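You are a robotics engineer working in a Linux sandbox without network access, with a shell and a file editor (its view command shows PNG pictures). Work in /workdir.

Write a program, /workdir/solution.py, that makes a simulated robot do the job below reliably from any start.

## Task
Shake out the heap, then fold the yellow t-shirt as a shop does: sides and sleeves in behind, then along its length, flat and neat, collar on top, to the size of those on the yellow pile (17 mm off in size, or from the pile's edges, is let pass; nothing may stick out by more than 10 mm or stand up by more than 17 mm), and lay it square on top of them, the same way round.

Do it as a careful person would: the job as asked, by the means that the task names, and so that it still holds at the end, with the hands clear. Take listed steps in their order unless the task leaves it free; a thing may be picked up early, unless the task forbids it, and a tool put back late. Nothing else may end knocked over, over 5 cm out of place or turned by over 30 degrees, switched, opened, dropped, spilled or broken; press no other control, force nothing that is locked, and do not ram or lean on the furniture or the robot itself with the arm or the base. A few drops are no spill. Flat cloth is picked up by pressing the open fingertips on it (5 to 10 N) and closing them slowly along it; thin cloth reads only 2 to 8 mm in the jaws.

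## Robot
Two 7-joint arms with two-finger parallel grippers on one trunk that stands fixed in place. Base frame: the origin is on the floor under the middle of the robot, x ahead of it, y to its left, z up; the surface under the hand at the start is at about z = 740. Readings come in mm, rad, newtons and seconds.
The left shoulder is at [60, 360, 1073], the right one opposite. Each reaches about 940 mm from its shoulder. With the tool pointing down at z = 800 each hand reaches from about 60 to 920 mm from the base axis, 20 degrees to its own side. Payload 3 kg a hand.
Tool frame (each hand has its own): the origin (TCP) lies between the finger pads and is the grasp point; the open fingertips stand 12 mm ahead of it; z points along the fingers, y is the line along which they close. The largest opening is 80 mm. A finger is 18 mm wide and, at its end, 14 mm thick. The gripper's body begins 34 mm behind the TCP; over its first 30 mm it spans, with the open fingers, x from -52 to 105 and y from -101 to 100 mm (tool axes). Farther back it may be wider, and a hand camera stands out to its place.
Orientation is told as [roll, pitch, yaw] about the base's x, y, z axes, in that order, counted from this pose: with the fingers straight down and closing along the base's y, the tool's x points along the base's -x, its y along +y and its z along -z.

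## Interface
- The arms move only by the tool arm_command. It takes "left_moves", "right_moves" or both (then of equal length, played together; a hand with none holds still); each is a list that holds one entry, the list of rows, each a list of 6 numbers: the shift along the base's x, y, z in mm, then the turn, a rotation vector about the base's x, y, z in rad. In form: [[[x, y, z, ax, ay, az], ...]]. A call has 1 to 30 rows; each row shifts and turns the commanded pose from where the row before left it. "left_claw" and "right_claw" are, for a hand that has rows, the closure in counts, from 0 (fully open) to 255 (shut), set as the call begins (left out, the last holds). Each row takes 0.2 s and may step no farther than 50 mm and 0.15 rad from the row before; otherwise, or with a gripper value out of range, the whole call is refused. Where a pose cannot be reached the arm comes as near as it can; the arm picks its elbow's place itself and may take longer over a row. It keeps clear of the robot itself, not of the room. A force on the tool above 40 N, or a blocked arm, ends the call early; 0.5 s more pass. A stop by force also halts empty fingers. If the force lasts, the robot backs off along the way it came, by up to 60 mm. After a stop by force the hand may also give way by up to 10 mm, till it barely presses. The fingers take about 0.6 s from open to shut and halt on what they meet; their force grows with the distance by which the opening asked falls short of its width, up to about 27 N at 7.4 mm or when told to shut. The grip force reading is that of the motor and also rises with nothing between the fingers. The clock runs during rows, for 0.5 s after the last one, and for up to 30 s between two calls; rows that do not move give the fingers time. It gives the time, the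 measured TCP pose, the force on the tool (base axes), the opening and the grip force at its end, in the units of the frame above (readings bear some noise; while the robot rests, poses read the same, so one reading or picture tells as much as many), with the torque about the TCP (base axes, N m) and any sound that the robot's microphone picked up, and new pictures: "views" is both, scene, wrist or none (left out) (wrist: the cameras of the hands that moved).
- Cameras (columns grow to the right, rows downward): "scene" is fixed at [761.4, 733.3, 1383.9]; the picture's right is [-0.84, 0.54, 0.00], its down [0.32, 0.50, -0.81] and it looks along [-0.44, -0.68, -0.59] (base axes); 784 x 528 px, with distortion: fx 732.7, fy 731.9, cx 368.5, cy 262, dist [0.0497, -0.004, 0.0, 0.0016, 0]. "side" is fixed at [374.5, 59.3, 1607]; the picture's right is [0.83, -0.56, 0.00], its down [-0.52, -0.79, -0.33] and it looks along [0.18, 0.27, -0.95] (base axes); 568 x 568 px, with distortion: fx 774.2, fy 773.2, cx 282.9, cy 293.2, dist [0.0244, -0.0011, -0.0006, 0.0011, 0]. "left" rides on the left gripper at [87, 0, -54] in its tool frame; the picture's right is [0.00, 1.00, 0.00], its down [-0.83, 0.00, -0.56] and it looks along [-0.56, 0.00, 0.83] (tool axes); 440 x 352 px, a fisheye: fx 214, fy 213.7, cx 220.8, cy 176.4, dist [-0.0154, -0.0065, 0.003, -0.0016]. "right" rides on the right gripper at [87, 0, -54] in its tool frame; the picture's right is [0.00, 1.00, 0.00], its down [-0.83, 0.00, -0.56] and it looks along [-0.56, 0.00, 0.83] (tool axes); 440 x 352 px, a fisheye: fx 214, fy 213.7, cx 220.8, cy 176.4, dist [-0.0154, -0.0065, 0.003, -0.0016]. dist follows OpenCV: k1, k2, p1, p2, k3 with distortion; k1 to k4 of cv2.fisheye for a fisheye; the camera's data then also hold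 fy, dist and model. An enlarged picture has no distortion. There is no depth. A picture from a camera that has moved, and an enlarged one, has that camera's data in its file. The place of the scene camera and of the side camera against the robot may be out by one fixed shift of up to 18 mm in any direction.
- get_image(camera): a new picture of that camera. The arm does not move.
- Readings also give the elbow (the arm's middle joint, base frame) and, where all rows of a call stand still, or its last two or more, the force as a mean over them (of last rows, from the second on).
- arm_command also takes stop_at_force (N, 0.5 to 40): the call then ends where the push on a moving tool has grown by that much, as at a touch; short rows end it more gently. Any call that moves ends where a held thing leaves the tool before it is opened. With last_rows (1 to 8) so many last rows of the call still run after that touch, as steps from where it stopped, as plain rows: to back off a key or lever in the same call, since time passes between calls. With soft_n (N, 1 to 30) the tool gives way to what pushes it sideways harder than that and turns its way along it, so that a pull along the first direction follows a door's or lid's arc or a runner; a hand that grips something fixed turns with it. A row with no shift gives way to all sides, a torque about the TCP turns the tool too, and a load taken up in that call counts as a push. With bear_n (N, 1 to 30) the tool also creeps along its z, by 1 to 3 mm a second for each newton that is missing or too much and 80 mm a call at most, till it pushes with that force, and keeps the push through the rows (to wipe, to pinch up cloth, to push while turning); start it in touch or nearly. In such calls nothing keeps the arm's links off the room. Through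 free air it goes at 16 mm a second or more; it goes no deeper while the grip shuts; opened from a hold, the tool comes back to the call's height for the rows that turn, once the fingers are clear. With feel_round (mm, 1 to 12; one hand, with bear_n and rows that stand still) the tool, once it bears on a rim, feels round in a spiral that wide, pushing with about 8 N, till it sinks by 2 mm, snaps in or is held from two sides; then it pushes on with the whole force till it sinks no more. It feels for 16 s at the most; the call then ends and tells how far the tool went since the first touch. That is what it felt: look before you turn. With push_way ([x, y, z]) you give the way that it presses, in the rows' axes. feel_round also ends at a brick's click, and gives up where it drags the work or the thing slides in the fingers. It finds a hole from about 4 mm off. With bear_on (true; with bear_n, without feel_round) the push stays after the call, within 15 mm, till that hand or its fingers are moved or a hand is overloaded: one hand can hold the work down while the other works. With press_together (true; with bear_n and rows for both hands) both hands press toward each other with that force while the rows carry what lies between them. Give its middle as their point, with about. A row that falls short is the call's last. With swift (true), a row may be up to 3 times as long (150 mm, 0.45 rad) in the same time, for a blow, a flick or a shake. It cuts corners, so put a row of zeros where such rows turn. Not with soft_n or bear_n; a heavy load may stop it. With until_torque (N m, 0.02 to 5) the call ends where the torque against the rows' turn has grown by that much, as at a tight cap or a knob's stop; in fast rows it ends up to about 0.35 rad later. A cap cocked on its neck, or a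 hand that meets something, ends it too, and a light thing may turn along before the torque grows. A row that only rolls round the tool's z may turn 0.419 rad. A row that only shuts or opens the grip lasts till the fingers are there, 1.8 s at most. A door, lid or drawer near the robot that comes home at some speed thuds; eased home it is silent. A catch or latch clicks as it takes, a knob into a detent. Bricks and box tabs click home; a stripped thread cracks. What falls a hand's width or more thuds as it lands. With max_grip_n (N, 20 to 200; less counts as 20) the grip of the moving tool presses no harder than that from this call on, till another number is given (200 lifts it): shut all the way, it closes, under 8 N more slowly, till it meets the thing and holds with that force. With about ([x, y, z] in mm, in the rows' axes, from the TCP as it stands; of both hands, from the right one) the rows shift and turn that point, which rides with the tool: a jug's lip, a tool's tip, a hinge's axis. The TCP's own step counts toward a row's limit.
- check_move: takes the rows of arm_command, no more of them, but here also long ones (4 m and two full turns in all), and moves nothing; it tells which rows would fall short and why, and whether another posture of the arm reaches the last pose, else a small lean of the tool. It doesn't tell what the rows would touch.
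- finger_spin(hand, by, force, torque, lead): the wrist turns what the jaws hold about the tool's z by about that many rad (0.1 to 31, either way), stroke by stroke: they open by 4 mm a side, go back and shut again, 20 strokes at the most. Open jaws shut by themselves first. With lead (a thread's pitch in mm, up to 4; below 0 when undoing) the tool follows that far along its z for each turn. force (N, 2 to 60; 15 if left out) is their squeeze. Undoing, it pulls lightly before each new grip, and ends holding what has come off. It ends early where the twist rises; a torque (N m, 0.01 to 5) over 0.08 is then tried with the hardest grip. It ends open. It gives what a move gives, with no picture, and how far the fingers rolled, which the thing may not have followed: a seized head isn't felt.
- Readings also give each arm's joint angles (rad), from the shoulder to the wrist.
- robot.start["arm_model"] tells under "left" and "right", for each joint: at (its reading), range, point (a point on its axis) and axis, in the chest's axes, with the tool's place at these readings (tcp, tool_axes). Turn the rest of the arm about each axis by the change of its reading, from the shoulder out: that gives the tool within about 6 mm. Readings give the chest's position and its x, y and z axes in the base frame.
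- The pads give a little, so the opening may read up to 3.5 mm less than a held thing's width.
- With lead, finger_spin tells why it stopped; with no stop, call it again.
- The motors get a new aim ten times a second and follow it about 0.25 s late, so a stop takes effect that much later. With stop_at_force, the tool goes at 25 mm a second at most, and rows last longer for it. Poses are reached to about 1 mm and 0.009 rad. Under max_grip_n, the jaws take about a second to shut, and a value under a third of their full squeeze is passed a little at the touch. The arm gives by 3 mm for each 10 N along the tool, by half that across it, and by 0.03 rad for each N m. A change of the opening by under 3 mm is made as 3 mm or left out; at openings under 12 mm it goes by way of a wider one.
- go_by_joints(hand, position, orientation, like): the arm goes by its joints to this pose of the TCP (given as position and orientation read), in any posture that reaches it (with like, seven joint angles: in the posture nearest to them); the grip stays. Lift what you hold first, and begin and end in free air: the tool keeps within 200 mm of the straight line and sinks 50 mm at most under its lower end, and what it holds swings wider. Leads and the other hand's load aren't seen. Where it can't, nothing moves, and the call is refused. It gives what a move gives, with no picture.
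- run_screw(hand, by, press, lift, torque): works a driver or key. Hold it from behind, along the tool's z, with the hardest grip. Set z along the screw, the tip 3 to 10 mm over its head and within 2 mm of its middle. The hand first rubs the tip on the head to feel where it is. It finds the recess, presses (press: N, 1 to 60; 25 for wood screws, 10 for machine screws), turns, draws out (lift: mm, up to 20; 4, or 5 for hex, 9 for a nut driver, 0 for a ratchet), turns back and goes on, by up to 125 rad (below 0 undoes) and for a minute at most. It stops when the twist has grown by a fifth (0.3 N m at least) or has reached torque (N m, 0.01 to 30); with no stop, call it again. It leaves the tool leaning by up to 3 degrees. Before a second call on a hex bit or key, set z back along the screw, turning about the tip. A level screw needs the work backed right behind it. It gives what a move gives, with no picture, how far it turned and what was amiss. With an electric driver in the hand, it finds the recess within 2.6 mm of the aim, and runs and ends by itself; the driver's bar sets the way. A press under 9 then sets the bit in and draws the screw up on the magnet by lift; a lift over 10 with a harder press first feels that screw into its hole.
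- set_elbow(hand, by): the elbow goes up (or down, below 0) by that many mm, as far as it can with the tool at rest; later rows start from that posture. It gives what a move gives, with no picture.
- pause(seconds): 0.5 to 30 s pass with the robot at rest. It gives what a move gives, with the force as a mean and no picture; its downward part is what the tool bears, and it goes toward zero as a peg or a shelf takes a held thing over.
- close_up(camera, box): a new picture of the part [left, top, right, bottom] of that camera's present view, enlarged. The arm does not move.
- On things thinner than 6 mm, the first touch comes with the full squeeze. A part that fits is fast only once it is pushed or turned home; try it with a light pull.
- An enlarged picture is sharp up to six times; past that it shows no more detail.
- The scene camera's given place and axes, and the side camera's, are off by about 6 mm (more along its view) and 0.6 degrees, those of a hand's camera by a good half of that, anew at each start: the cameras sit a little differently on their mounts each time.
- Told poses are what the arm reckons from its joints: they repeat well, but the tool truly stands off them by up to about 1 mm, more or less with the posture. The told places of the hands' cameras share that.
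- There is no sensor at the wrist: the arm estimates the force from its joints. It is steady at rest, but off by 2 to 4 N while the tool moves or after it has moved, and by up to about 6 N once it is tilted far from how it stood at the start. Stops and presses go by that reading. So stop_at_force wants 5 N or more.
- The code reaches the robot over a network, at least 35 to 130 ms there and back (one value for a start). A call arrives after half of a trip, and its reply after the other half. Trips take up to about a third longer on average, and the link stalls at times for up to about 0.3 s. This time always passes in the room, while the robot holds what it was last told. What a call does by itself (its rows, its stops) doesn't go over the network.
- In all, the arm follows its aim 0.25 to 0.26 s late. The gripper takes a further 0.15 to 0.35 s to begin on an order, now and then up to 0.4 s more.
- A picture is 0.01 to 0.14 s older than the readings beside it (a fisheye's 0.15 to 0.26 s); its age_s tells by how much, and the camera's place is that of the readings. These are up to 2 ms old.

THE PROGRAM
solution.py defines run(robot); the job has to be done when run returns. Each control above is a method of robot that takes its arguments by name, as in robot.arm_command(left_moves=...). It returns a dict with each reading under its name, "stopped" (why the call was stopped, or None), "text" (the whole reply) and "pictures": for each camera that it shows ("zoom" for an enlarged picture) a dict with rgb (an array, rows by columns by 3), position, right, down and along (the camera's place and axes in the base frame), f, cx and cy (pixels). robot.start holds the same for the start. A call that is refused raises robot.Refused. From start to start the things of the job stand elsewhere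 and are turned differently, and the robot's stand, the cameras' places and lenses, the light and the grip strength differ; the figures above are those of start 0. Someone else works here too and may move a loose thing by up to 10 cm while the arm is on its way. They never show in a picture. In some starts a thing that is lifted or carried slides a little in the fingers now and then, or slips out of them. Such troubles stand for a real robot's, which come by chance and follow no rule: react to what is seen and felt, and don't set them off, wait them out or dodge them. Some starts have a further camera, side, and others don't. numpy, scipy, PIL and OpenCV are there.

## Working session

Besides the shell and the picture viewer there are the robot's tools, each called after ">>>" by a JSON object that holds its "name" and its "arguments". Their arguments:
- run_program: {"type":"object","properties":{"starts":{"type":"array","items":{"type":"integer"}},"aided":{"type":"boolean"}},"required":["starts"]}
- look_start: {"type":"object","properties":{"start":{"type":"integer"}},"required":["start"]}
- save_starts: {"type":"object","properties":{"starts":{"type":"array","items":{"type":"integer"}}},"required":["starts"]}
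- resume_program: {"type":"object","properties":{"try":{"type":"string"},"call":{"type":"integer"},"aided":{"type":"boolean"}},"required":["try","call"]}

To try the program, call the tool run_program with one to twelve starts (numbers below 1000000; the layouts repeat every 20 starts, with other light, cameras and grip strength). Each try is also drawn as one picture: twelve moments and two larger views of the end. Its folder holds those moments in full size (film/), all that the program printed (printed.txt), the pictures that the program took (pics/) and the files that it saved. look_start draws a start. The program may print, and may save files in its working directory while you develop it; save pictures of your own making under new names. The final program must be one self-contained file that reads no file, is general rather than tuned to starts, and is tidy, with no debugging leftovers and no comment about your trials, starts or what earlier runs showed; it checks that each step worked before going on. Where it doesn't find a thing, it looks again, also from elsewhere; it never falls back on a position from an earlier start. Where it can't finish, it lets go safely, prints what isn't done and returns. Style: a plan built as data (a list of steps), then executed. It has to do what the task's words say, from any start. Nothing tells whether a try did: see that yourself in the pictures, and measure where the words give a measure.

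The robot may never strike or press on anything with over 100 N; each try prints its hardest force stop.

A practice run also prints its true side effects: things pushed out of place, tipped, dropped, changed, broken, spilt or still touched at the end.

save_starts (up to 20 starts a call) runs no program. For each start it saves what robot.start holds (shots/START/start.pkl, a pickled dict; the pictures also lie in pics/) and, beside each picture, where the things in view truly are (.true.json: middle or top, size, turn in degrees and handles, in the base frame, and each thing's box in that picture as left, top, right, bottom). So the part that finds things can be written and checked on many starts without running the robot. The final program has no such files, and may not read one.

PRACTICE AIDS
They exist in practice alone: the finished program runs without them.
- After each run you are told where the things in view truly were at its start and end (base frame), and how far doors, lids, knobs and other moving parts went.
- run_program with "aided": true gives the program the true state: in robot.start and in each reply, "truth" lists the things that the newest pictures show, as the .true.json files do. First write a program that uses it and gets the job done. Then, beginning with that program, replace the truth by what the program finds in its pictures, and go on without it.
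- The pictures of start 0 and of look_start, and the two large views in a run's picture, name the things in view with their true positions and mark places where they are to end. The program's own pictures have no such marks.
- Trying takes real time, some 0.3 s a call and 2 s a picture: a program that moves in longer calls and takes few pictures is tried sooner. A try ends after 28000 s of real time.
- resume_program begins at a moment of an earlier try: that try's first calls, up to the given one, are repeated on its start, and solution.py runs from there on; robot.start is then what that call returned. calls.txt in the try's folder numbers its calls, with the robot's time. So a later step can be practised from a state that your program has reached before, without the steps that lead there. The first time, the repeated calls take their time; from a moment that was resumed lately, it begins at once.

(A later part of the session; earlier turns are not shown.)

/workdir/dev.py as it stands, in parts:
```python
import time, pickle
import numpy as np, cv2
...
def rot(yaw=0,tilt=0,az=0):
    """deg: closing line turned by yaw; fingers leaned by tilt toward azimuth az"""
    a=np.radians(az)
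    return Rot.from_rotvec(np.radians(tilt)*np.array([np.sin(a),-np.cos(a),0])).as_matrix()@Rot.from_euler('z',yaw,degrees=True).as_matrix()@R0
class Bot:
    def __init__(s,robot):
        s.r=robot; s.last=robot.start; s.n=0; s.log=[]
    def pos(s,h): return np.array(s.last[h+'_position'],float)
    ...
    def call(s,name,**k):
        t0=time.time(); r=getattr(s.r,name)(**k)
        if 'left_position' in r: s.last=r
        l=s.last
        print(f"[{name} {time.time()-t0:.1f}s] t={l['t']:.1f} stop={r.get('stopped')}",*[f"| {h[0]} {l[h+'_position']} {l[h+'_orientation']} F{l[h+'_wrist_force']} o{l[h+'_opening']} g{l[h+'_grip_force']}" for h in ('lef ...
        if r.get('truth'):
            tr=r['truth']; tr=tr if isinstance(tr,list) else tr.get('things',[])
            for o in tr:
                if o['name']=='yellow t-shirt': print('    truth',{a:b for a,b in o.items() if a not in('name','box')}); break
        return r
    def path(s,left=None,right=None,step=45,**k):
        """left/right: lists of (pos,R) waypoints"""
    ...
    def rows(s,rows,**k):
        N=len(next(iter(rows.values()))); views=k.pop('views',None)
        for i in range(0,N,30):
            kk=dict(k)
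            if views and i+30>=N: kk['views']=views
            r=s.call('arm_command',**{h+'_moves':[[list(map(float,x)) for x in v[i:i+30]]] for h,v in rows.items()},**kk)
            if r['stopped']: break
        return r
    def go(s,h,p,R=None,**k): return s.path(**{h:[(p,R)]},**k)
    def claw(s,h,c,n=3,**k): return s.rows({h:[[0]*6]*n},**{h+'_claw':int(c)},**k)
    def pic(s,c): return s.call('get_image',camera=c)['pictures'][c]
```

```bash
cd /workdir; cat >> dev.py <<'EOF'
def shirt(r):
    tr=r['truth']; tr=tr if isinstance(tr,list) else tr.get('things',[])
    return [o for o in tr if o['name']=='yellow t-shirt'][0]
def zoom(b,c,box): return b.call('close_up',camera=c,box=list(box))['pictures']['zoom']
def wrap(a,p=180): return (a+p/2)%p-p/2
EOF
cat > exp.py <<'EOF'
def run(robot):
    b=Bot(robot)
    s=shirt(robot.start); c=np.array(s['centre'][:2]); tip=np.array(s['own_corners'][3][:2])
    C=np.array(s['corners'])[:,:2]
    b.path(left=[([560,280,1000],rot(0,25,180))],right=[([350,-200,1100],rot(55,35,55))])
    b.pic('left'); z=zoom(b,'left',[110,40,330,216]); print({k:(v if k!='rgb' else v.shape) for k,v in z.items()})
    k=np.argmin(np.array(s['corners'])[:,2]+np.linalg.norm(C-tip,axis=1)*0.1); tip=C[k]
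    d=(tip-c)/np.linalg.norm(tip-c); p=tip-18*d
    yaw=wrap(np.degrees(np.arctan2(d[1],d[0])))
    print('tip',tip,p,yaw)
    b.path(left=[([*p,840],rot(yaw)),([*p,765],None)])
    b.go('left',[*p,745],step=5,stop_at_force=6)
    b.claw('left',255,4)
    b.path(left=[([*p,1000],None),([480,280,1420],rot(0))],right=[([350,-200,1100],None),([330,-150,1150],rot(60,50,70))])
    b.pic('right')
    b.rows({'left':[[0,0,-120,0,0,0],[0,0,120,0,0,0]]*3},swift=True)
    b.pic('right');b.pic('left')
EOF
cat dev.py exp.py > solution.py
```

```text
(no output)
```

>>> {"name": "run_program", "arguments": {"starts": [0,5,3,6], "aided": true}}

```text
start 0: the program ran to its end; ended at 17 s after 11 calls; force stops 0; side effects: child tee is still touched; picture: runs/004_start0/film.png
truly, at the start (base frame, mm): yellow t-shirt middle [595.0, 261.0, 767.0], its own corners (two of the hem, then the upper outer ends) [[605.0, 256.0, 741.0], [572.0, 305.0, 741.0], [550.0, 339.0, 742.0], [645.0, 184.0, 741.0]], the middle of its top edge [599.0, 369.0, 743.0], 25% lying open; folded yellow t-shirt middle [695.0, 14.0, 771.0], turned -60.0 degrees
truly, at the end (base frame, mm): yellow t-shirt middle [458.0, 281.0, 1197.0], its own corners (two of the hem, then the upper outer ends) [[498.0, 273.0, 1144.0], [419.0, 236.0, 987.0], [435.0, 299.0, 989.0], [462.0, 276.0, 1403.0]], the middle of its top edge [495.0, 338.0, 1206.0], 12% lying open
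] t=10.2 stop=None | l [678.4, 175.7, 752.3] [0.002, 0.0, -0.792] F[-0.2, -1.7, 1.9] o4.0 g27.4
    truth {'centre': [596.0, 261.0, 766.0], 'corners': [[480.0, 303.0, 747.0], [528.0, 190.0, 777.0], [689.0, 162.0, 757.0], [635.0, 371.0, 748.0]], 'top_z': 815.0, 'own_corners': [[605.0, 256.0, 741.0], [572.0, 305.0, 741.0], [550.0, 339.0, 742.0], [652.0, 188.0, 741.0]], 'lies_open': 0.24, 'neck': [600.0, 369.0, 743.0]}
[arm_command 36.3s] t=14.2 stop=None | l [479.9, 280.5, 1420.4] [-0.005, -0.005, -0.007] F[1.1, 1.0, -1.2] o4.0 g26.9 | r [329.9, -150.0, 1149.8] [0.21, -0.848, 0.951] F[0.1, 0.1, 1.5] o80.0 g0.0
    truth {'centre': [445.0, 285.0, 1200.0], 'corners': [[395.0, 196.0, 1068.0], [450.0, 188.0, 1104.0], [483.0, 364.0, 1156.0], [425.0, 376.0, 1111.0]], 'top_z': 1434.0, 'own_corners': [[493.0, 263.0, 1145.0], [388.0, 247.0, 994.0], [409.0, 312.0, 995.0], [461.0, 276.0, 1403.0]], 'lies_open': 0.13, 'neck': [486.0, 345.0, 1207.0]}
[get_image 2.0s] t=14.2 stop=None
    truth {'centre': [444.0, 286.0, 1200.0], 'corners': [[385.0, 210.0, 1035.0], [450.0, 190.0, 1103.0], [500.0, 338.0, 1231.0], [402.0, 360.0, 1076.0]], 'top_z': 1434.0, 'own_corners': [[492.0, 264.0, 1144.0], [385.0, 247.0, 993.0], [408.0, 312.0, 995.0], [461.0, 276.0, 1403.0]], 'lies_open': 0.13, 'neck': [486.0, 344.0, 1207.0]}
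[arm_command 18.3s] t=17.0 stop=None | l [480.2, 280.3, 1421.3] [-0.005, -0.005, 0.002] F[0.2, 0.3, -2.0] o4.0 g27.0
    truth {'centre': [457.0, 281.0, 1198.0], 'corners': [[427.0, 205.0, 1036.0], [495.0, 201.0, 1117.0], [492.0, 362.0, 1165.0], [419.0, 344.0, 1083.0]], 'top_z': 1435.0, 'own_corners': [[495.0, 273.0, 1144.0], [424.0, 237.0, 988.0], [436.0, 299.0, 989.0], [462.0, 277.0, 1404.0]], 'lies_open': 0.12, 'neck': [494.0, 340.0, 1207.0]}
[get_image 1.3s] t=17.0 stop=None
    truth {'centre': [457.0, 281.0, 1197.0], 'corners': [[425.0, 205.0, 1036.0], [495.0, 202.0, 1116.0], [494.0, 357.0, 1155.0], [418.0, 342.0, 1083.0]], 'top_z': 1435.0, 'own_corners': [[496.0, 273.0, 1144.0], [422.0, 237.0, 987.0], [434.0, 299.0, 989.0], [463.0, 276.0, 1403.0]], 'lies_open': 0.12, 'neck': [494.0, 339.0, 1207.0]}
[get_image 1.4s] t=17.0 stop=None
    truth {'centre': [458.0, 281.0, 1197.0], 'corners': [[424.0, 205.0, 1036.0], [495.0, 203.0, 1116.0], [494.0, 355.0, 1154.0], [418.0, 342.0, 1069.0]], 'top_z': 1435.0, 'own_corners': [[497.0, 273.0, 1144.0], [419.0, 237.0, 987.0], [434.0, 299.0, 989.0], [463.0, 276.0, 1403.0]], 'lies_open': 0.12, 'neck': [495.0, 338.0, 1206.0]}

start 5: the program ran to its end; ended at 17 s after 11 calls; force stops 0; side effects: child tee is still touched; picture: runs/004_start5/film.png
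truly, at the start (base frame, mm): yellow t-shirt middle [593.0, 267.0, 768.0], its own corners (two of the hem, then the upper outer ends) [[643.0, 226.0, 742.0], [651.0, 317.0, 742.0], [634.0, 354.0, 741.0], [600.0, 174.0, 741.0]], the middle of its top edge [510.0, 327.0, 742.0], 20% lying open; folded yellow t-shirt middle [593.0, -59.0, 771.0], turned -90.0 degrees; folded yellow t-shirt middle [603.0, -56.0, 750.0], turned -93.0 degrees
truly, at the end (base frame, mm): yellow t-shirt middle [461.0, 282.0, 1202.0], its own corners (two of the hem, then the upper outer ends) [[420.0, 237.0, 1159.0], [501.0, 327.0, 992.0], [466.0, 276.0, 990.0], [465.0, 280.0, 1393.0]], the middle of its top edge [452.0, 233.0, 1186.0], 11% lying open
.7 stop=None | l [636.9, 175.5, 756.5] [0.004, 0.004, -1.122] F[-1.1, -0.8, 4.7] o3.6 g34.0
    truth {'centre': [595.0, 267.0, 768.0], 'corners': [[505.0, 357.0, 749.0], [556.0, 175.0, 776.0], [644.0, 162.0, 766.0], [650.0, 363.0, 751.0]], 'top_z': 811.0, 'own_corners': [[644.0, 225.0, 742.0], [652.0, 317.0, 742.0], [633.0, 354.0, 741.0], [626.0, 191.0, 741.0]], 'lies_open': 0.18, 'neck': [509.0, 326.0, 742.0]}
[arm_command 38.7s] t=13.8 stop=None | l [479.2, 279.9, 1418.5] [-0.007, -0.004, -0.003] F[-2.7, -0.2, -0.3] o3.4 g33.7 | r [330.0, -150.3, 1149.4] [0.208, -0.853, 0.953] F[-1.7, -1.1, -0.8] o80.0 g0.1
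    truth {'centre': [456.0, 286.0, 1202.0], 'corners': [[381.0, 329.0, 1066.0], [411.0, 212.0, 1161.0], [518.0, 234.0, 1119.0], [496.0, 349.0, 1007.0]], 'top_z': 1432.0, 'own_corners': [[420.0, 237.0, 1159.0], [484.0, 343.0, 994.0], [460.0, 293.0, 991.0], [463.0, 282.0, 1392.0]], 'lies_open': 0.11, 'neck': [451.0, 235.0, 1186.0]}
[get_image 1.9s] t=13.8 stop=None
    truth {'centre': [459.0, 285.0, 1203.0], 'corners': [[387.0, 332.0, 1066.0], [417.0, 210.0, 1161.0], [522.0, 231.0, 1121.0], [503.0, 346.0, 1008.0]], 'top_z': 1433.0, 'own_corners': [[424.0, 235.0, 1160.0], [492.0, 340.0, 994.0], [464.0, 290.0, 991.0], [463.0, 282.0, 1393.0]], 'lies_open': 0.11, 'neck': [454.0, 236.0, 1187.0]}
[arm_command 18.1s] t=16.6 stop=None | l [478.7, 280.4, 1419.8] [0.0, -0.009, 0.002] F[-3.8, -0.8, 0.0] o3.4 g34.3
    truth {'centre': [461.0, 281.0, 1202.0], 'corners': [[394.0, 327.0, 1061.0], [415.0, 203.0, 1150.0], [521.0, 226.0, 1121.0], [525.0, 328.0, 1025.0]], 'top_z': 1434.0, 'own_corners': [[414.0, 237.0, 1160.0], [500.0, 326.0, 992.0], [473.0, 277.0, 990.0], [463.0, 280.0, 1394.0]], 'lies_open': 0.11, 'neck': [445.0, 230.0, 1187.0]}
[get_image 1.3s] t=16.6 stop=None
    truth {'centre': [461.0, 281.0, 1202.0], 'corners': [[394.0, 329.0, 1062.0], [405.0, 213.0, 1163.0], [519.0, 226.0, 1120.0], [524.0, 328.0, 1025.0]], 'top_z': 1433.0, 'own_corners': [[417.0, 237.0, 1160.0], [500.0, 327.0, 993.0], [468.0, 277.0, 991.0], [464.0, 280.0, 1393.0]], 'lies_open': 0.12, 'neck': [447.0, 231.0, 1187.0]}
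[get_image 1.4s] t=16.6 stop=None
    truth {'centre': [461.0, 282.0, 1202.0], 'corners': [[394.0, 330.0, 1061.0], [410.0, 213.0, 1162.0], [520.0, 225.0, 1120.0], [519.0, 331.0, 1014.0]], 'top_z': 1433.0, 'own_corners': [[419.0, 237.0, 1159.0], [501.0, 327.0, 992.0], [467.0, 276.0, 990.0], [465.0, 280.0, 1393.0]], 'lies_open': 0.11, 'neck': [451.0, 231.0, 1187.0]}

start 3: the program ran to its end; ended at 22 s after 11 calls; force stops 0; side effects: child tee is still touched; picture: runs/004_start3/film.png
truly, at the start (base frame, mm): yellow t-shirt middle [596.0, 288.0, 767.0], its own corners (two of the hem, then the upper outer ends) [[599.0, 298.0, 741.0], [558.0, 255.0, 741.0], [530.0, 227.0, 742.0], [661.0, 353.0, 741.0]], the middle of its top edge [490.0, 268.0, 743.0], 25% lying open; folded yellow t-shirt middle [568.0, -47.0, 771.0], turned -83.0 degrees; folded yellow t-shirt middle [580.0, -38.0, 750.0], turned -86.0 degrees
truly, at the end (base frame, mm): yellow t-shirt middle [454.0, 282.0, 1195.0], its own corners (two of the hem, then the upper outer ends) [[526.0, 274.0, 1150.0], [427.0, 245.0, 987.0], [403.0, 285.0, 988.0], [462.0, 284.0, 1405.0]], the middle of its top edge [490.0, 322.0, 1204.0], 11% lying open
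ommand 55.0s] t=14.3 stop=None | l [661.0, 386.7, 752.3] [0.0, 0.0, 0.993] F[0.7, -0.2, 0.1] o4.6 g12.5
    truth {'centre': [596.0, 289.0, 766.0], 'corners': [[480.0, 303.0, 748.0], [580.0, 167.0, 747.0], [680.0, 238.0, 777.0], [670.0, 403.0, 758.0]], 'top_z': 815.0, 'own_corners': [[599.0, 298.0, 741.0], [558.0, 255.0, 741.0], [530.0, 227.0, 742.0], [657.0, 361.0, 742.0]], 'lies_open': 0.24, 'neck': [490.0, 269.0, 743.0]}
[arm_command 31.7s] t=18.3 stop=None | l [479.1, 281.2, 1419.7] [0.002, -0.005, 0.0] F[0.6, 0.4, -2.3] o4.6 g11.5 | r [330.5, -150.0, 1149.6] [0.206, -0.855, 0.951] F[-0.8, -1.2, 0.1] o80.0 g0.1
    truth {'centre': [446.0, 278.0, 1196.0], 'corners': [[387.0, 333.0, 1061.0], [397.0, 175.0, 1062.0], [513.0, 254.0, 1184.0], [499.0, 325.0, 1233.0]], 'top_z': 1433.0, 'own_corners': [[516.0, 271.0, 1146.0], [413.0, 230.0, 991.0], [388.0, 286.0, 992.0], [462.0, 282.0, 1404.0]], 'lies_open': 0.13, 'neck': [480.0, 325.0, 1201.0]}
[get_image 1.4s] t=18.3 stop=None
    truth {'centre': [445.0, 277.0, 1196.0], 'corners': [[390.0, 331.0, 1060.0], [396.0, 175.0, 1063.0], [472.0, 208.0, 1117.0], [500.0, 324.0, 1234.0]], 'top_z': 1433.0, 'own_corners': [[516.0, 271.0, 1147.0], [411.0, 229.0, 992.0], [387.0, 285.0, 992.0], [461.0, 282.0, 1404.0]], 'lies_open': 0.13, 'neck': [482.0, 324.0, 1202.0]}
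[arm_command 14.9s] t=21.3 stop=None | l [479.2, 281.0, 1420.0] [0.002, 0.0, 0.0] F[0.4, 0.8, 0.2] o4.6 g12.5
    truth {'centre': [455.0, 283.0, 1195.0], 'corners': [[408.0, 335.0, 1095.0], [407.0, 193.0, 1056.0], [519.0, 255.0, 1186.0], [527.0, 320.0, 1076.0]], 'top_z': 1433.0, 'own_corners': [[527.0, 273.0, 1149.0], [430.0, 246.0, 986.0], [406.0, 289.0, 987.0], [462.0, 284.0, 1405.0]], 'lies_open': 0.11, 'neck': [491.0, 325.0, 1203.0]}
[get_image 2.1s] t=21.3 stop=None
    truth {'centre': [455.0, 283.0, 1195.0], 'corners': [[402.0, 327.0, 1085.0], [406.0, 193.0, 1056.0], [520.0, 255.0, 1187.0], [526.0, 320.0, 1076.0]], 'top_z': 1433.0, 'own_corners': [[527.0, 273.0, 1149.0], [428.0, 246.0, 986.0], [404.0, 288.0, 988.0], [462.0, 284.0, 1405.0]], 'lies_open': 0.11, 'neck': [491.0, 323.0, 1204.0]}
[get_image 1.7s] t=21.3 stop=None
    truth {'centre': [454.0, 282.0, 1195.0], 'corners': [[402.0, 326.0, 1085.0], [406.0, 193.0, 1056.0], [520.0, 256.0, 1187.0], [533.0, 312.0, 1075.0]], 'top_z': 1434.0, 'own_corners': [[526.0, 274.0, 1149.0], [427.0, 245.0, 987.0], [403.0, 286.0, 988.0], [462.0, 284.0, 1405.0]], 'lies_open': 0.11, 'neck': [490.0, 321.0, 1204.0]}

start 6: the program ran to its end; ended at 16 s after 11 calls; force stops 0; side effects: child tee is still touched; picture: runs/004_start6/film.png
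truly, at the start (base frame, mm): yellow t-shirt middle [582.0, 265.0, 768.0], its own corners (two of the hem, then the upper outer ends) [[574.0, 200.0, 742.0], [656.0, 242.0, 742.0], [678.0, 276.0, 741.0], [508.0, 208.0, 741.0]], the middle of its top edge [588.0, 367.0, 742.0], 20% lying open; folded yellow t-shirt middle [712.0, -33.0, 771.0], turned -105.0 degrees; folded yellow t-shirt middle [721.0, -33.0, 750.0], turned -107.0 degrees
truly, at the end (base frame, mm): yellow t-shirt middle [497.0, 278.0, 1202.0], its own corners (two of the hem, then the upper outer ends) [[544.0, 305.0, 1159.0], [456.0, 232.0, 993.0], [493.0, 280.0, 992.0], [492.0, 281.0, 1388.0]], the middle of its top edge [498.0, 317.0, 1186.0], 11% lying open
7.9s] t=8.7 stop=None | l [528.0, 178.4, 755.9] [0.002, -0.002, 1.017] F[-0.7, 0.1, 1.7] o3.8 g30.1
    truth {'centre': [584.0, 263.0, 768.0], 'corners': [[485.0, 249.0, 777.0], [524.0, 164.0, 765.0], [694.0, 267.0, 751.0], [611.0, 387.0, 748.0]], 'top_z': 813.0, 'own_corners': [[575.0, 198.0, 742.0], [656.0, 242.0, 742.0], [678.0, 277.0, 741.0], [533.0, 199.0, 741.0]], 'lies_open': 0.19, 'neck': [588.0, 367.0, 742.0]}
[arm_command 35.5s] t=12.4 stop=None | l [480.2, 280.3, 1419.7] [0.0, 0.0, 0.002] F[-0.6, -0.2, -2.1] o3.8 g29.7 | r [329.9, -149.1, 1150.1] [0.203, -0.848, 0.953] F[2.6, -1.1, -2.0] o79.9 g0.1
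    truth {'centre': [498.0, 280.0, 1203.0], 'corners': [[422.0, 310.0, 1122.0], [455.0, 212.0, 1028.0], [569.0, 252.0, 1059.0], [542.0, 351.0, 1161.0]], 'top_z': 1433.0, 'own_corners': [[537.0, 324.0, 1160.0], [477.0, 222.0, 995.0], [488.0, 285.0, 994.0], [491.0, 281.0, 1389.0]], 'lies_open': 0.11, 'neck': [500.0, 331.0, 1188.0]}
[get_image 2.2s] t=12.4 stop=None
    truth {'centre': [500.0, 281.0, 1203.0], 'corners': [[424.0, 312.0, 1121.0], [458.0, 215.0, 1026.0], [571.0, 254.0, 1058.0], [544.0, 351.0, 1162.0]], 'top_z': 1433.0, 'own_corners': [[539.0, 324.0, 1160.0], [480.0, 227.0, 993.0], [490.0, 288.0, 994.0], [491.0, 281.0, 1388.0]], 'lies_open': 0.11, 'neck': [502.0, 328.0, 1187.0]}
[arm_command 19.7s] t=15.4 stop=None | l [480.4, 280.0, 1419.5] [0.002, 0.0, 0.002] F[-1.4, -0.5, -1.9] o3.6 g29.6
    truth {'centre': [498.0, 278.0, 1202.0], 'corners': [[437.0, 226.0, 1017.0], [552.0, 231.0, 1055.0], [563.0, 312.0, 1121.0], [440.0, 334.0, 1122.0]], 'top_z': 1433.0, 'own_corners': [[543.0, 307.0, 1159.0], [454.0, 231.0, 994.0], [495.0, 280.0, 992.0], [492.0, 281.0, 1388.0]], 'lies_open': 0.11, 'neck': [497.0, 315.0, 1186.0]}
[get_image 1.4s] t=15.4 stop=None
    truth {'centre': [497.0, 278.0, 1202.0], 'corners': [[432.0, 231.0, 1027.0], [553.0, 231.0, 1056.0], [564.0, 311.0, 1121.0], [440.0, 334.0, 1121.0]], 'top_z': 1433.0, 'own_corners': [[543.0, 306.0, 1159.0], [455.0, 231.0, 994.0], [494.0, 279.0, 993.0], [492.0, 281.0, 1388.0]], 'lies_open': 0.11, 'neck': [497.0, 314.0, 1186.0]}
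[get_image 1.3s] t=15.4 stop=None
    truth {'centre': [497.0, 278.0, 1202.0], 'corners': [[432.0, 231.0, 1027.0], [554.0, 229.0, 1056.0], [565.0, 309.0, 1121.0], [439.0, 334.0, 1121.0]], 'top_z': 1433.0, 'own_corners': [[543.0, 305.0, 1159.0], [455.0, 231.0, 993.0], [494.0, 280.0, 992.0], [492.0, 281.0, 1388.0]], 'lies_open': 0.11, 'neck': [497.0, 315.0, 1186.0]}
```

```bash
cd /workdir; cat > mont.py <<'EOF'
import sys,glob,cv2,numpy as np,os
def mont(files,out,cols=4,h=352):
    ims=[]
    for f in files:
        im=cv2.imread(f); im=cv2.resize(im,(int(im.shape[1]*h/im.shape[0]),h),interpolation=cv2.INTER_AREA)
        p=f.split('/'); cv2.putText(im,p[1]+'/'+os.path.basename(f)[:-4] if len(p)>2 else f,(3,12),0,0.42,(255,0,255),1); ims.append(im)
    rows=[np.hstack(ims[i:i+cols]) for i in range(0,len(ims),cols)]
    W=max(r.shape[1] for r in rows)
    cv2.imwrite(out,np.vstack([np.pad(r,((0,0),(0,W-r.shape[1]),(0,0))) for r in rows]))
if __name__=='__main__':
    mont(sys.argv[3:],'tmp/m.png',int(sys.argv[1]),int(sys.argv[2]))
EOF
ls runs/004_start0/pics; grep -v truth runs/004_start3/printed.txt | cut -c1-330|head -9; python3 mont.py 4 352 $(for s in 0 5; do ls runs/004_start$s/pics/*.png | grep -v /000 | sed 1d; done)
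```

```text
000_left.json
000_left.png
000_right.json
000_right.png
000_scene.json
000_scene.png
000_side.json
000_side.png
002_left.json
002_left.png
003_zoom.json
003_zoom.png
010_right.json
010_right.png
012_right.json
012_right.png
013_left.json
013_left.png
[arm_command 2.5s] t=3.1 stop=None | l [559.4, 281.9, 1001.5] [0.0, 0.438, 0.0] F[-1.3, -1.0, -0.3] o80.0 g0.1 | r [350.1, -200.3, 1100.0] [0.004, -0.611, 0.96] F[-1.0, 0.3, 0.8] o80.0 g0.0
[get_image 1.3s] t=3.1 stop=None
[close_up 0.9s] t=3.1 stop=None
{'position': array([ 503.1,  283.6, 1086.4]), 'right': array([-2.e-04,  1.e+00,  6.e-04]), 'down': array([9.876e-01, 1.000e-04, 1.571e-01]), 'along': array([ 1.571e-01,  7.000e-04, -9.876e-01]), 'f': 320.5, 'cx': 221.8, 'cy': 323.4, 'age_s': 0.23, 'rgb': (440, 440, 3)}
tip [671. 403.] [661.16717995 387.92300926] 56.888658039627984
[arm_command 8.5s] t=6.7 stop=None | l [661.2, 387.2, 764.2] [0.0, 0.0, 0.993] F[-0.2, 1.8, 1.2] o80.0 g0.2
[arm_command 12.8s] t=8.1 stop=stopped in row 4 (left hand): the force on the tool changed by as much as was asked; the commanded pose now lies on the row's line, as far along as the tool got | l [661.0, 387.1, 752.2] [0.0, 0.0, 0.995] F[0.0, 0.3, 1.6] o80.0 g0.0
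[arm_command 55.0s] t=14.3 stop=None | l [661.0, 386.7, 752.3] [0.0, 0.0, 0.993] F[0.7, -0.2, 0.1] o4.6 g12.5
[arm_command 31.7s] t=18.3 stop=None | l [479.1, 281.2, 1419.7] [0.002, -0.005, 0.0] F[0.6, 0.4, -2.3] o4.6 g11.5 | r [330.5, -150.0, 1149.6] [0.206, -0.855, 0.951] F[-0.8, -1.2, 0.1] o80.0 g0.1
```

View /workdir/tmp/m.png

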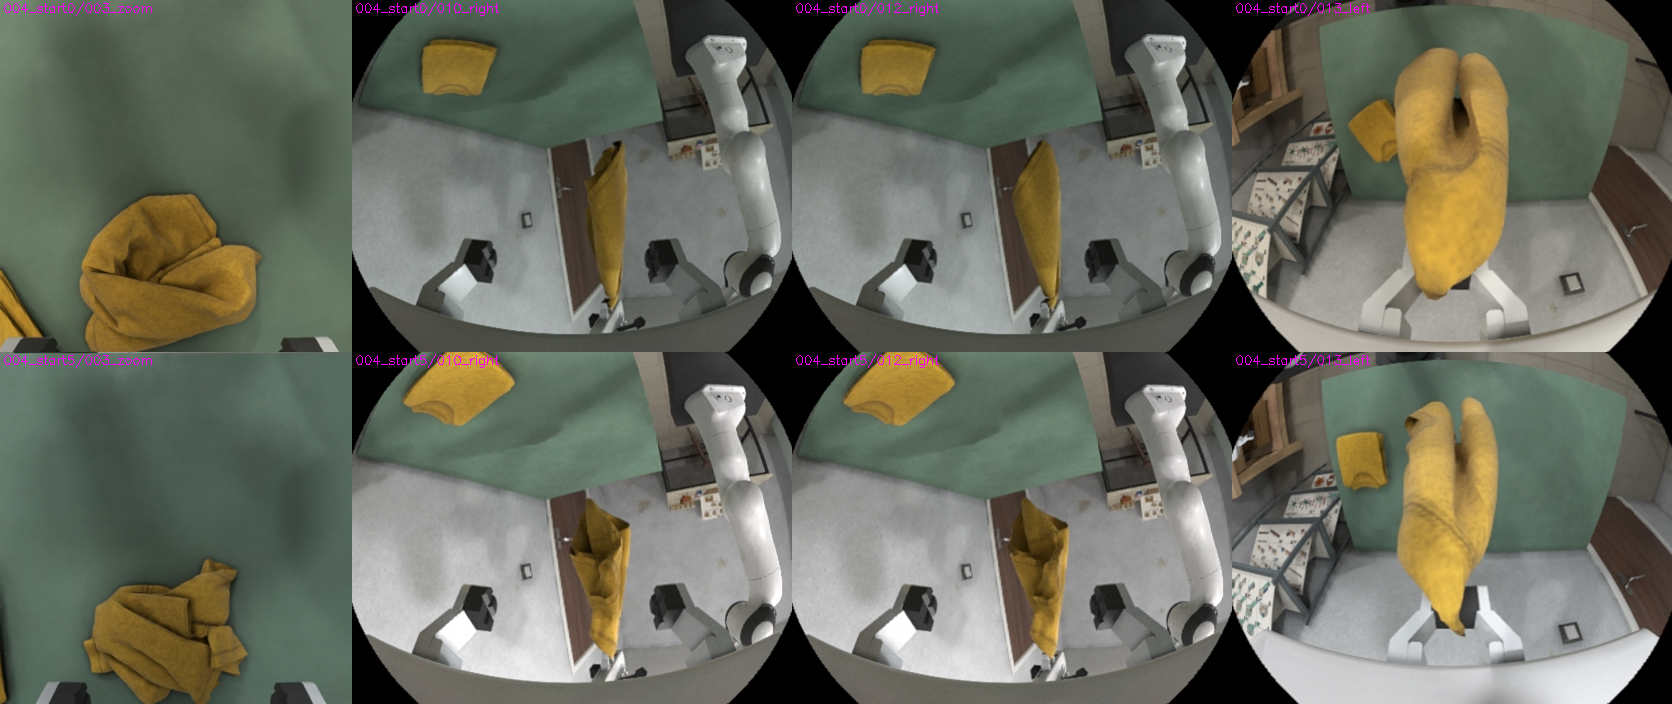

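```bash
cd /workdir; python3 - <<'EOF'
s=open('dev.py').read()
s=s.replace("import time, pickle","import time, pickle, builtins\nLOG=open('log.txt','w') if __name__!='dev' else None\ndef print(*a,**k):\n    k.pop('flush',None); builtins.print(*a,file=LOG,flush=True,**k)")
s=s.replace("print('    truth',{a:b for a,b in o.items() if a not in('name','box')}); break","s.tr=o; break")
s=s.replace("t={l['t']:.1f} stop={r.get('stopped')}","t={l['t']:.1f} stop={(r.get('stopped') or '')[:70]}")
s=s.replace("s.r=robot;","s.r=robot; s.tr=None;")
s=s.replace("t0=time.time(); r=","s.n+=1; t0=time.time(); r=").replace('[{name} ','[{s.n} {name} ')
open('dev.py','w').write(s)
EOF
python3 - <<'EOF' >> /workdir/dev.py
import pickle
print("IDS=",[pickle.load(open(f'/workdir/shots/{s}/start.pkl','rb'))['left_position'] for s in range(20)])
print("def which(robot): return int(np.argmin(np.linalg.norm(np.array(IDS)-robot.start['left_position'],axis=1)))")
EOF
cat >> dev.py <<'EOF'
SH={'left':np.array([60,360.]),'right':np.array([60,-360.])}
def az(v): return np.degrees(np.arctan2(v[1],v[0]))
def unit(v): return np.asarray(v,float)/np.linalg.norm(v)
def ori(h,p,line):
    """line: azimuth (deg) of the closing line"""
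    d=np.array(p[:2])-SH[h]; r=np.linalg.norm(d)
    yaw=wrap(line-90-az(d))+az(d)
    return rot(yaw,float(np.clip((r-740)*0.25,0,25)),az(d))
def snap(b,name,c=(520,380),hz=1150):
    b.go('left',[c[0]+50,c[1],hz],rot(0,20,180))
    p=b.pic('left'); z=zoom(b,'left',[100,0,340,240])
    pickle.dump(dict(pic=p,zoom=z,truth=b.tr),open(f'snap_{name}.pkl','wb'))
    print('SNAP',name,{k:b.tr[k] for k in('own_corners','neck','lies_open','top_z')})
EOF
cat > exp.py <<'EOF'
def pinch(b,h,p,line,z=751.5):
    R=ori(h,p,line)
    b.path(**{h:[([*p,850],R),([*p,765],None),([*p,z+4],None),([*p,z],None)]})
    b.claw(h,255,1)
def hang_lay(b,p,shake,A=(470,170),B=(560,600)):
    R=ori('left',(500,300),90)
    b.path(left=[([*p,900],None),([500,300,1290],R)])
    if shake: b.rows({'left':[[0,0,-100,0,0,0],[0,0,100,0,0,0]]*2},swift=True)
    A=np.array(A);B=np.array(B)
    b.path(left=[([*A,1200],None),([*(A+(B-A)*.25),1030],None),([*(A+(B-A)*.65),850],None),([*B,770],None)])
    b.path(left=[([*B,770],None),([*B,900],None)],left_claw=0)
def run(robot):
    b=Bot(robot); n=which(robot)
    s=shirt(robot.start); c=np.array(s['centre'][:2]); tip=np.array(s['own_corners'][3][:2])
    C=np.array(s['corners'])[:,:2]
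    k=np.argmin(np.array(s['corners'])[:,2]+np.linalg.norm(C-tip,axis=1)*0.1); tip=C[k]
    d=unit(tip-c); p=tip-18*d
    b.go('right',[330,-150,1050],rot(30))
    pinch(b,'left',p,az(d)+90)
    hang_lay(b,p,True)
    snap(b,'1')
    s=b.tr; O=np.array(s['own_corners'])[:,:2]; c=np.array(s['centre'][:2])
    if n%3==0:
        d=unit(O[2]-c); p=O[2]-10*d
        R1=ori('right',p,az(d)+90); d2=unit(O[3]-c); p2=O[3]-5*d2; R2=ori('left',p2,az(d2)+90)
        b.go('left',[*p2,950],R2)
        pinch(b,'right',p,az(d)+90)
        pinch(b,'left',p2,az(d2)+90)
        b.path(left=[([*p2,1000],None),([520,390,1200],None)],right=[([*p,1000],None),([560,10,1200],None)])
        b.path(left=[([680,450,1130],None),([560,500,900],None),([330,560,780],None)],right=[([680,70,1130],None),([560,120,900],None),([330,180,780],None)])
        b.path(left=[([330,560,780],None),([330,560,900],None)],right=[([330,180,780],None),([330,-100,1000],None)],left_claw=0,right_claw=0)
        snap(b,'2')
    else:
        k=n%3-1
        d=unit(O[k]-c); p=O[k]-15*d
        pinch(b,'left',p,az(d)+90)
        hang_lay(b,p,True)
        snap(b,'2')
EOF
cat dev.py exp.py > solution.py
```

```text
(no output)
```

>>> {"name": "run_program", "arguments": {"starts": [0,1,2,3,4,5,6,7,8,9,10,17], "aided": true}}

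```text
start 0: the program ran to its end; ended at 46 s after 21 calls; force stops 2, the hardest at 40 N; side effects: none; picture: runs/005_start0/film.png
truly, at the start (base frame, mm): yellow t-shirt middle [595.0, 261.0, 767.0], its own corners (two of the hem, then the upper outer ends) [[605.0, 256.0, 741.0], [572.0, 305.0, 741.0], [550.0, 339.0, 742.0], [645.0, 184.0, 741.0]], the middle of its top edge [599.0, 369.0, 743.0], 25% lying open; folded yellow t-shirt middle [695.0, 14.0, 771.0], turned -60.0 degrees
truly, at the end (base frame, mm): yellow t-shirt middle [472.0, 180.0, 761.0], its own corners (two of the hem, then the upper outer ends) [[441.0, 186.0, 741.0], [297.0, 144.0, 747.0], [313.0, 183.0, 747.0], [640.0, 163.0, 741.0]], the middle of its top edge [505.0, 123.0, 742.0], 26% lying open; folded yellow t-shirt middle [695.0, 14.0, 771.0], turned -60.0 degrees

start 1: the program ran to its end; ended at 41 s after 19 calls; force stops 1, the hardest at 40 N; side effects: none; picture: runs/005_start1/film.png
truly, at the start (base frame, mm): yellow t-shirt middle [599.0, 285.0, 767.0], its own corners (two of the hem, then the upper outer ends) [[604.0, 294.0, 741.0], [554.0, 263.0, 741.0], [519.0, 244.0, 742.0], [679.0, 331.0, 741.0]], the middle of its top edge [492.0, 294.0, 743.0], 24% lying open; folded yellow t-shirt middle [657.0, -64.0, 771.0], turned -93.0 degrees; folded yellow t-shirt middle [667.0, -64.0, 750.0], turned -96.0 degrees
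truly, at the end (base frame, mm): yellow t-shirt middle [567.0, 572.0, 765.0], its own corners (two of the hem, then the upper outer ends) [[579.0, 585.0, 755.0], [518.0, 538.0, 747.0], [481.0, 575.0, 744.0], [676.0, 483.0, 747.0]], the middle of its top edge [492.0, 565.0, 741.0], 19% lying open; folded yellow t-shirt middle [657.0, -64.0, 771.0], turned -93.0 degrees

start 2: the program ran to its end; ended at 41 s after 19 calls; force stops 0; side effects: none; picture: runs/005_start2/film.png
truly, at the start (base frame, mm): yellow t-shirt middle [601.0, 281.0, 767.0], its own corners (two of the hem, then the upper outer ends) [[608.0, 289.0, 741.0], [552.0, 271.0, 741.0], [514.0, 259.0, 742.0], [689.0, 308.0, 741.0]], the middle of its top edge [499.0, 314.0, 743.0], 24% lying open; folded yellow t-shirt middle [620.0, 41.0, 771.0], turned -99.0 degrees; folded yellow t-shirt middle [630.0, 37.0, 750.0], turned -101.0 degrees
truly, at the end (base frame, mm): yellow t-shirt middle [492.0, 358.0, 756.0], its own corners (two of the hem, then the upper outer ends) [[535.0, 407.0, 742.0], [537.0, 601.0, 742.0], [536.0, 360.0, 741.0], [390.0, 312.0, 741.0]], the middle of its top edge [535.0, 178.0, 742.0], 40% lying open; folded yellow t-shirt middle [620.0, 41.0, 771.0], turned -99.0 degrees

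start 3: the program ran to its end; ended at 48 s after 21 calls; force stops 1, the hardest at 40 N; side effects: none; picture: runs/005_start3/film.png
truly, at the start (base frame, mm): yellow t-shirt middle [596.0, 288.0, 767.0], its own corners (two of the hem, then the upper outer ends) [[599.0, 298.0, 741.0], [558.0, 255.0, 741.0], [530.0, 227.0, 742.0], [661.0, 353.0, 741.0]], the middle of its top edge [490.0, 268.0, 743.0], 25% lying open; folded yellow t-shirt middle [568.0, -47.0, 771.0], turned -83.0 degrees; folded yellow t-shirt middle [580.0, -38.0, 750.0], turned -86.0 degrees
truly, at the end (base frame, mm): yellow t-shirt middle [421.0, 400.0, 748.0], its own corners (two of the hem, then the upper outer ends) [[509.0, 522.0, 742.0], [646.0, 271.0, 751.0], [333.0, 161.0, 741.0], [329.0, 573.0, 748.0]], the middle of its top edge [396.0, 402.0, 742.0], 68% lying open; folded yellow t-shirt middle [568.0, -47.0, 771.0], turned -83.0 degrees; folded yellow t-shirt middle [580.0, -38.0, 750.0], turned -86.0 degrees

start 4: the program ran to its end; ended at 44 s after 19 calls; force stops 1, the hardest at 40 N; side effects: none; picture: runs/005_start4/film.png
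truly, at the start (base frame, mm): yellow t-shirt middle [586.0, 258.0, 767.0], its own corners (two of the hem, then the upper outer ends) [[592.0, 249.0, 741.0], [590.0, 308.0, 741.0], [590.0, 348.0, 742.0], [587.0, 166.0, 741.0]], the middle of its top edge [647.0, 347.0, 743.0], 24% lying open; folded yellow t-shirt middle [569.0, -55.0, 771.0], turned -77.0 degrees; folded yellow t-shirt middle [579.0, -43.0, 750.0], turned -79.0 degrees
truly, at the end (base frame, mm): yellow t-shirt middle [523.0, 534.0, 757.0], its own corners (two of the hem, then the upper outer ends) [[578.0, 636.0, 780.0], [633.0, 468.0, 746.0], [588.0, 464.0, 745.0], [448.0, 410.0, 741.0]], the middle of its top edge [419.0, 482.0, 758.0], 30% lying open; folded yellow t-shirt middle [569.0, -55.0, 771.0], turned -77.0 degrees; folded yellow t-shirt middle [579.0, -43.0, 750.0], turned -79.0 degrees

start 5: the program ran to its end; ended at 42 s after 19 calls; force stops 0; side effects: none; picture: runs/005_start5/film.png
truly, at the start (base frame, mm): yellow t-shirt middle [593.0, 267.0, 768.0], its own corners (two of the hem, then the upper outer ends) [[643.0, 226.0, 742.0], [651.0, 317.0, 742.0], [634.0, 354.0, 741.0], [600.0, 174.0, 741.0]], the middle of its top edge [510.0, 327.0, 742.0], 20% lying open; folded yellow t-shirt middle [593.0, -59.0, 771.0], turned -90.0 degrees; folded yellow t-shirt middle [603.0, -56.0, 750.0], turned -93.0 degrees
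truly, at the end (base frame, mm): yellow t-shirt middle [494.0, 442.0, 756.0], its own corners (two of the hem, then the upper outer ends) [[528.0, 427.0, 742.0], [561.0, 602.0, 743.0], [593.0, 584.0, 741.0], [395.0, 233.0, 752.0]], the middle of its top edge [536.0, 396.0, 776.0], 33% lying open; folded yellow t-shirt middle [593.0, -59.0, 771.0], turned -90.0 degrees; folded yellow t-shirt middle [603.0, -56.0, 750.0], turned -93.0 degrees

start 6: the program ran to its end; ended at 48 s after 21 calls; force stops 1, the hardest at 40 N; side effects: none; picture: runs/005_start6/film.png
truly, at the start (base frame, mm): yellow t-shirt middle [582.0, 265.0, 768.0], its own corners (two of the hem, then the upper outer ends) [[574.0, 200.0, 742.0], [656.0, 242.0, 742.0], [678.0, 276.0, 741.0], [508.0, 208.0, 741.0]], the middle of its top edge [588.0, 367.0, 742.0], 20% lying open; folded yellow t-shirt middle [712.0, -33.0, 771.0], turned -105.0 degrees; folded yellow t-shirt middle [721.0, -33.0, 750.0], turned -107.0 degrees
truly, at the end (base frame, mm): yellow t-shirt middle [476.0, 180.0, 759.0], its own corners (two of the hem, then the upper outer ends) [[531.0, 59.0, 742.0], [335.0, 155.0, 742.0], [316.0, 175.0, 773.0], [586.0, 132.0, 743.0]], the middle of its top edge [532.0, 116.0, 755.0], 29% lying open

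start 7: the program ran to its end; ended at 42 s after 19 calls; force stops 0; side effects: none; picture: runs/005_start7/film.png
truly, at the start (base frame, mm): yellow t-shirt middle [575.0, 272.0, 768.0], its own corners (two of the hem, then the upper outer ends) [[513.0, 249.0, 742.0], [589.0, 197.0, 742.0], [629.0, 193.0, 741.0], [490.0, 312.0, 741.0]], the middle of its top edge [667.0, 315.0, 742.0], 20% lying open; folded yellow t-shirt middle [689.0, -18.0, 771.0], turned -100.0 degrees; folded yellow t-shirt middle [699.0, -21.0, 750.0], turned -103.0 degrees
truly, at the end (base frame, mm): yellow t-shirt middle [551.0, 552.0, 759.0], its own corners (two of the hem, then the upper outer ends) [[576.0, 611.0, 764.0], [578.0, 416.0, 748.0], [592.0, 452.0, 741.0], [483.0, 437.0, 747.0]], the middle of its top edge [583.0, 580.0, 751.0], 26% lying open

start 8: the program ran to its end; ended at 46 s after 19 calls; force stops 0; side effects: none; picture: runs/005_start8/film.png
truly, at the start (base frame, mm): yellow t-shirt middle [602.0, 277.0, 767.0], its own corners (two of the hem, then the upper outer ends) [[611.0, 283.0, 741.0], [552.0, 278.0, 741.0], [512.0, 276.0, 742.0], [694.0, 283.0, 741.0]], the middle of its top edge [510.0, 333.0, 743.0], 24% lying open; folded yellow t-shirt middle [582.0, -11.0, 771.0], turned -115.0 degrees; folded yellow t-shirt middle [591.0, -6.0, 750.0], turned -118.0 degrees
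truly, at the end (base frame, mm): yellow t-shirt middle [497.0, 373.0, 755.0], its own corners (two of the hem, then the upper outer ends) [[497.0, 446.0, 743.0], [551.0, 618.0, 745.0], [530.0, 399.0, 741.0], [424.0, 204.0, 741.0]], the middle of its top edge [488.0, 229.0, 741.0], 41% lying open; folded yellow t-shirt middle [582.0, -11.0, 771.0], turned -115.0 degrees; folded yellow t-shirt middle [591.0, -6.0, 750.0], turned -118.0 degrees

start 9: the program ran to its end; ended at 49 s after 21 calls; force stops 2, the hardest at 40 N; side effects: none; picture: runs/005_start9/film.png
truly, at the start (base frame, mm): yellow t-shirt middle [583.0, 286.0, 768.0], its own corners (two of the hem, then the upper outer ends) [[567.0, 349.0, 742.0], [507.0, 280.0, 742.0], [499.0, 240.0, 741.0], [632.0, 365.0, 741.0]], the middle of its top edge [616.0, 189.0, 742.0], 20% lying open; folded yellow t-shirt middle [607.0, -16.0, 771.0], turned -64.0 degrees; folded yellow t-shirt middle [614.0, -10.0, 750.0], turned -66.0 degrees
truly, at the end (base frame, mm): yellow t-shirt middle [522.0, 152.0, 765.0], its own corners (two of the hem, then the upper outer ends) [[622.0, 127.0, 742.0], [624.0, 175.0, 750.0], [311.0, 191.0, 747.0], [489.0, 50.0, 752.0]], the middle of its top edge [495.0, 101.0, 767.0], 29% lying open; folded yellow t-shirt middle [607.0, -16.0, 771.0], turned -64.0 degrees; folded yellow t-shirt middle [614.0, -10.0, 750.0], turned -66.0 degrees

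start 10: the program ran to its end; ended at 40 s after 19 calls; force stops 0; side effects: none; picture: runs/005_start10/film.png
truly, at the start (base frame, mm): yellow t-shirt middle [577.0, 268.0, 768.0], its own corners (two of the hem, then the upper outer ends) [[531.0, 221.0, 742.0], [622.0, 205.0, 742.0], [660.0, 219.0, 741.0], [483.0, 268.0, 741.0]], the middle of its top edge [643.0, 346.0, 742.0], 20% lying open; folded yellow t-shirt middle [737.0, 36.0, 771.0], turned -93.0 degrees; folded yellow t-shirt middle [747.0, 36.0, 750.0], turned -96.0 degrees
truly, at the end (base frame, mm): yellow t-shirt middle [534.0, 552.0, 761.0], its own corners (two of the hem, then the upper outer ends) [[574.0, 600.0, 758.0], [576.0, 418.0, 750.0], [595.0, 458.0, 742.0], [464.0, 447.0, 752.0]], the middle of its top edge [548.0, 585.0, 752.0], 25% lying open

start 17: the program ran to its end; ended at 42 s after 19 calls; force stops 1, the hardest at 40 N; side effects: none; picture: runs/005_start17/film.png
truly, at the start (base frame, mm): yellow t-shirt middle [576.0, 269.0, 768.0], its own corners (two of the hem, then the upper outer ends) [[527.0, 225.0, 742.0], [616.0, 203.0, 742.0], [655.0, 214.0, 741.0], [483.0, 275.0, 741.0]], the middle of its top edge [648.0, 342.0, 742.0], 20% lying open; folded yellow t-shirt middle [654.0, -49.0, 771.0], turned -77.0 degrees; folded yellow t-shirt middle [665.0, -37.0, 750.0], turned -80.0 degrees
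truly, at the end (base frame, mm): yellow t-shirt middle [536.0, 412.0, 754.0], its own corners (two of the hem, then the upper outer ends) [[541.0, 392.0, 744.0], [476.0, 201.0, 744.0], [506.0, 233.0, 750.0], [580.0, 589.0, 758.0]], the middle of its top edge [539.0, 420.0, 741.0], 35% lying open; folded yellow t-shirt middle [654.0, -49.0, 771.0], turned -77.0 degrees
```

```bash
cd /workdir; ls runs/005_start0
```

```text
calls.txt
film
film.png
log.txt
pics
printed.txt
snap_1.pkl
snap_2.pkl
solution.py
```

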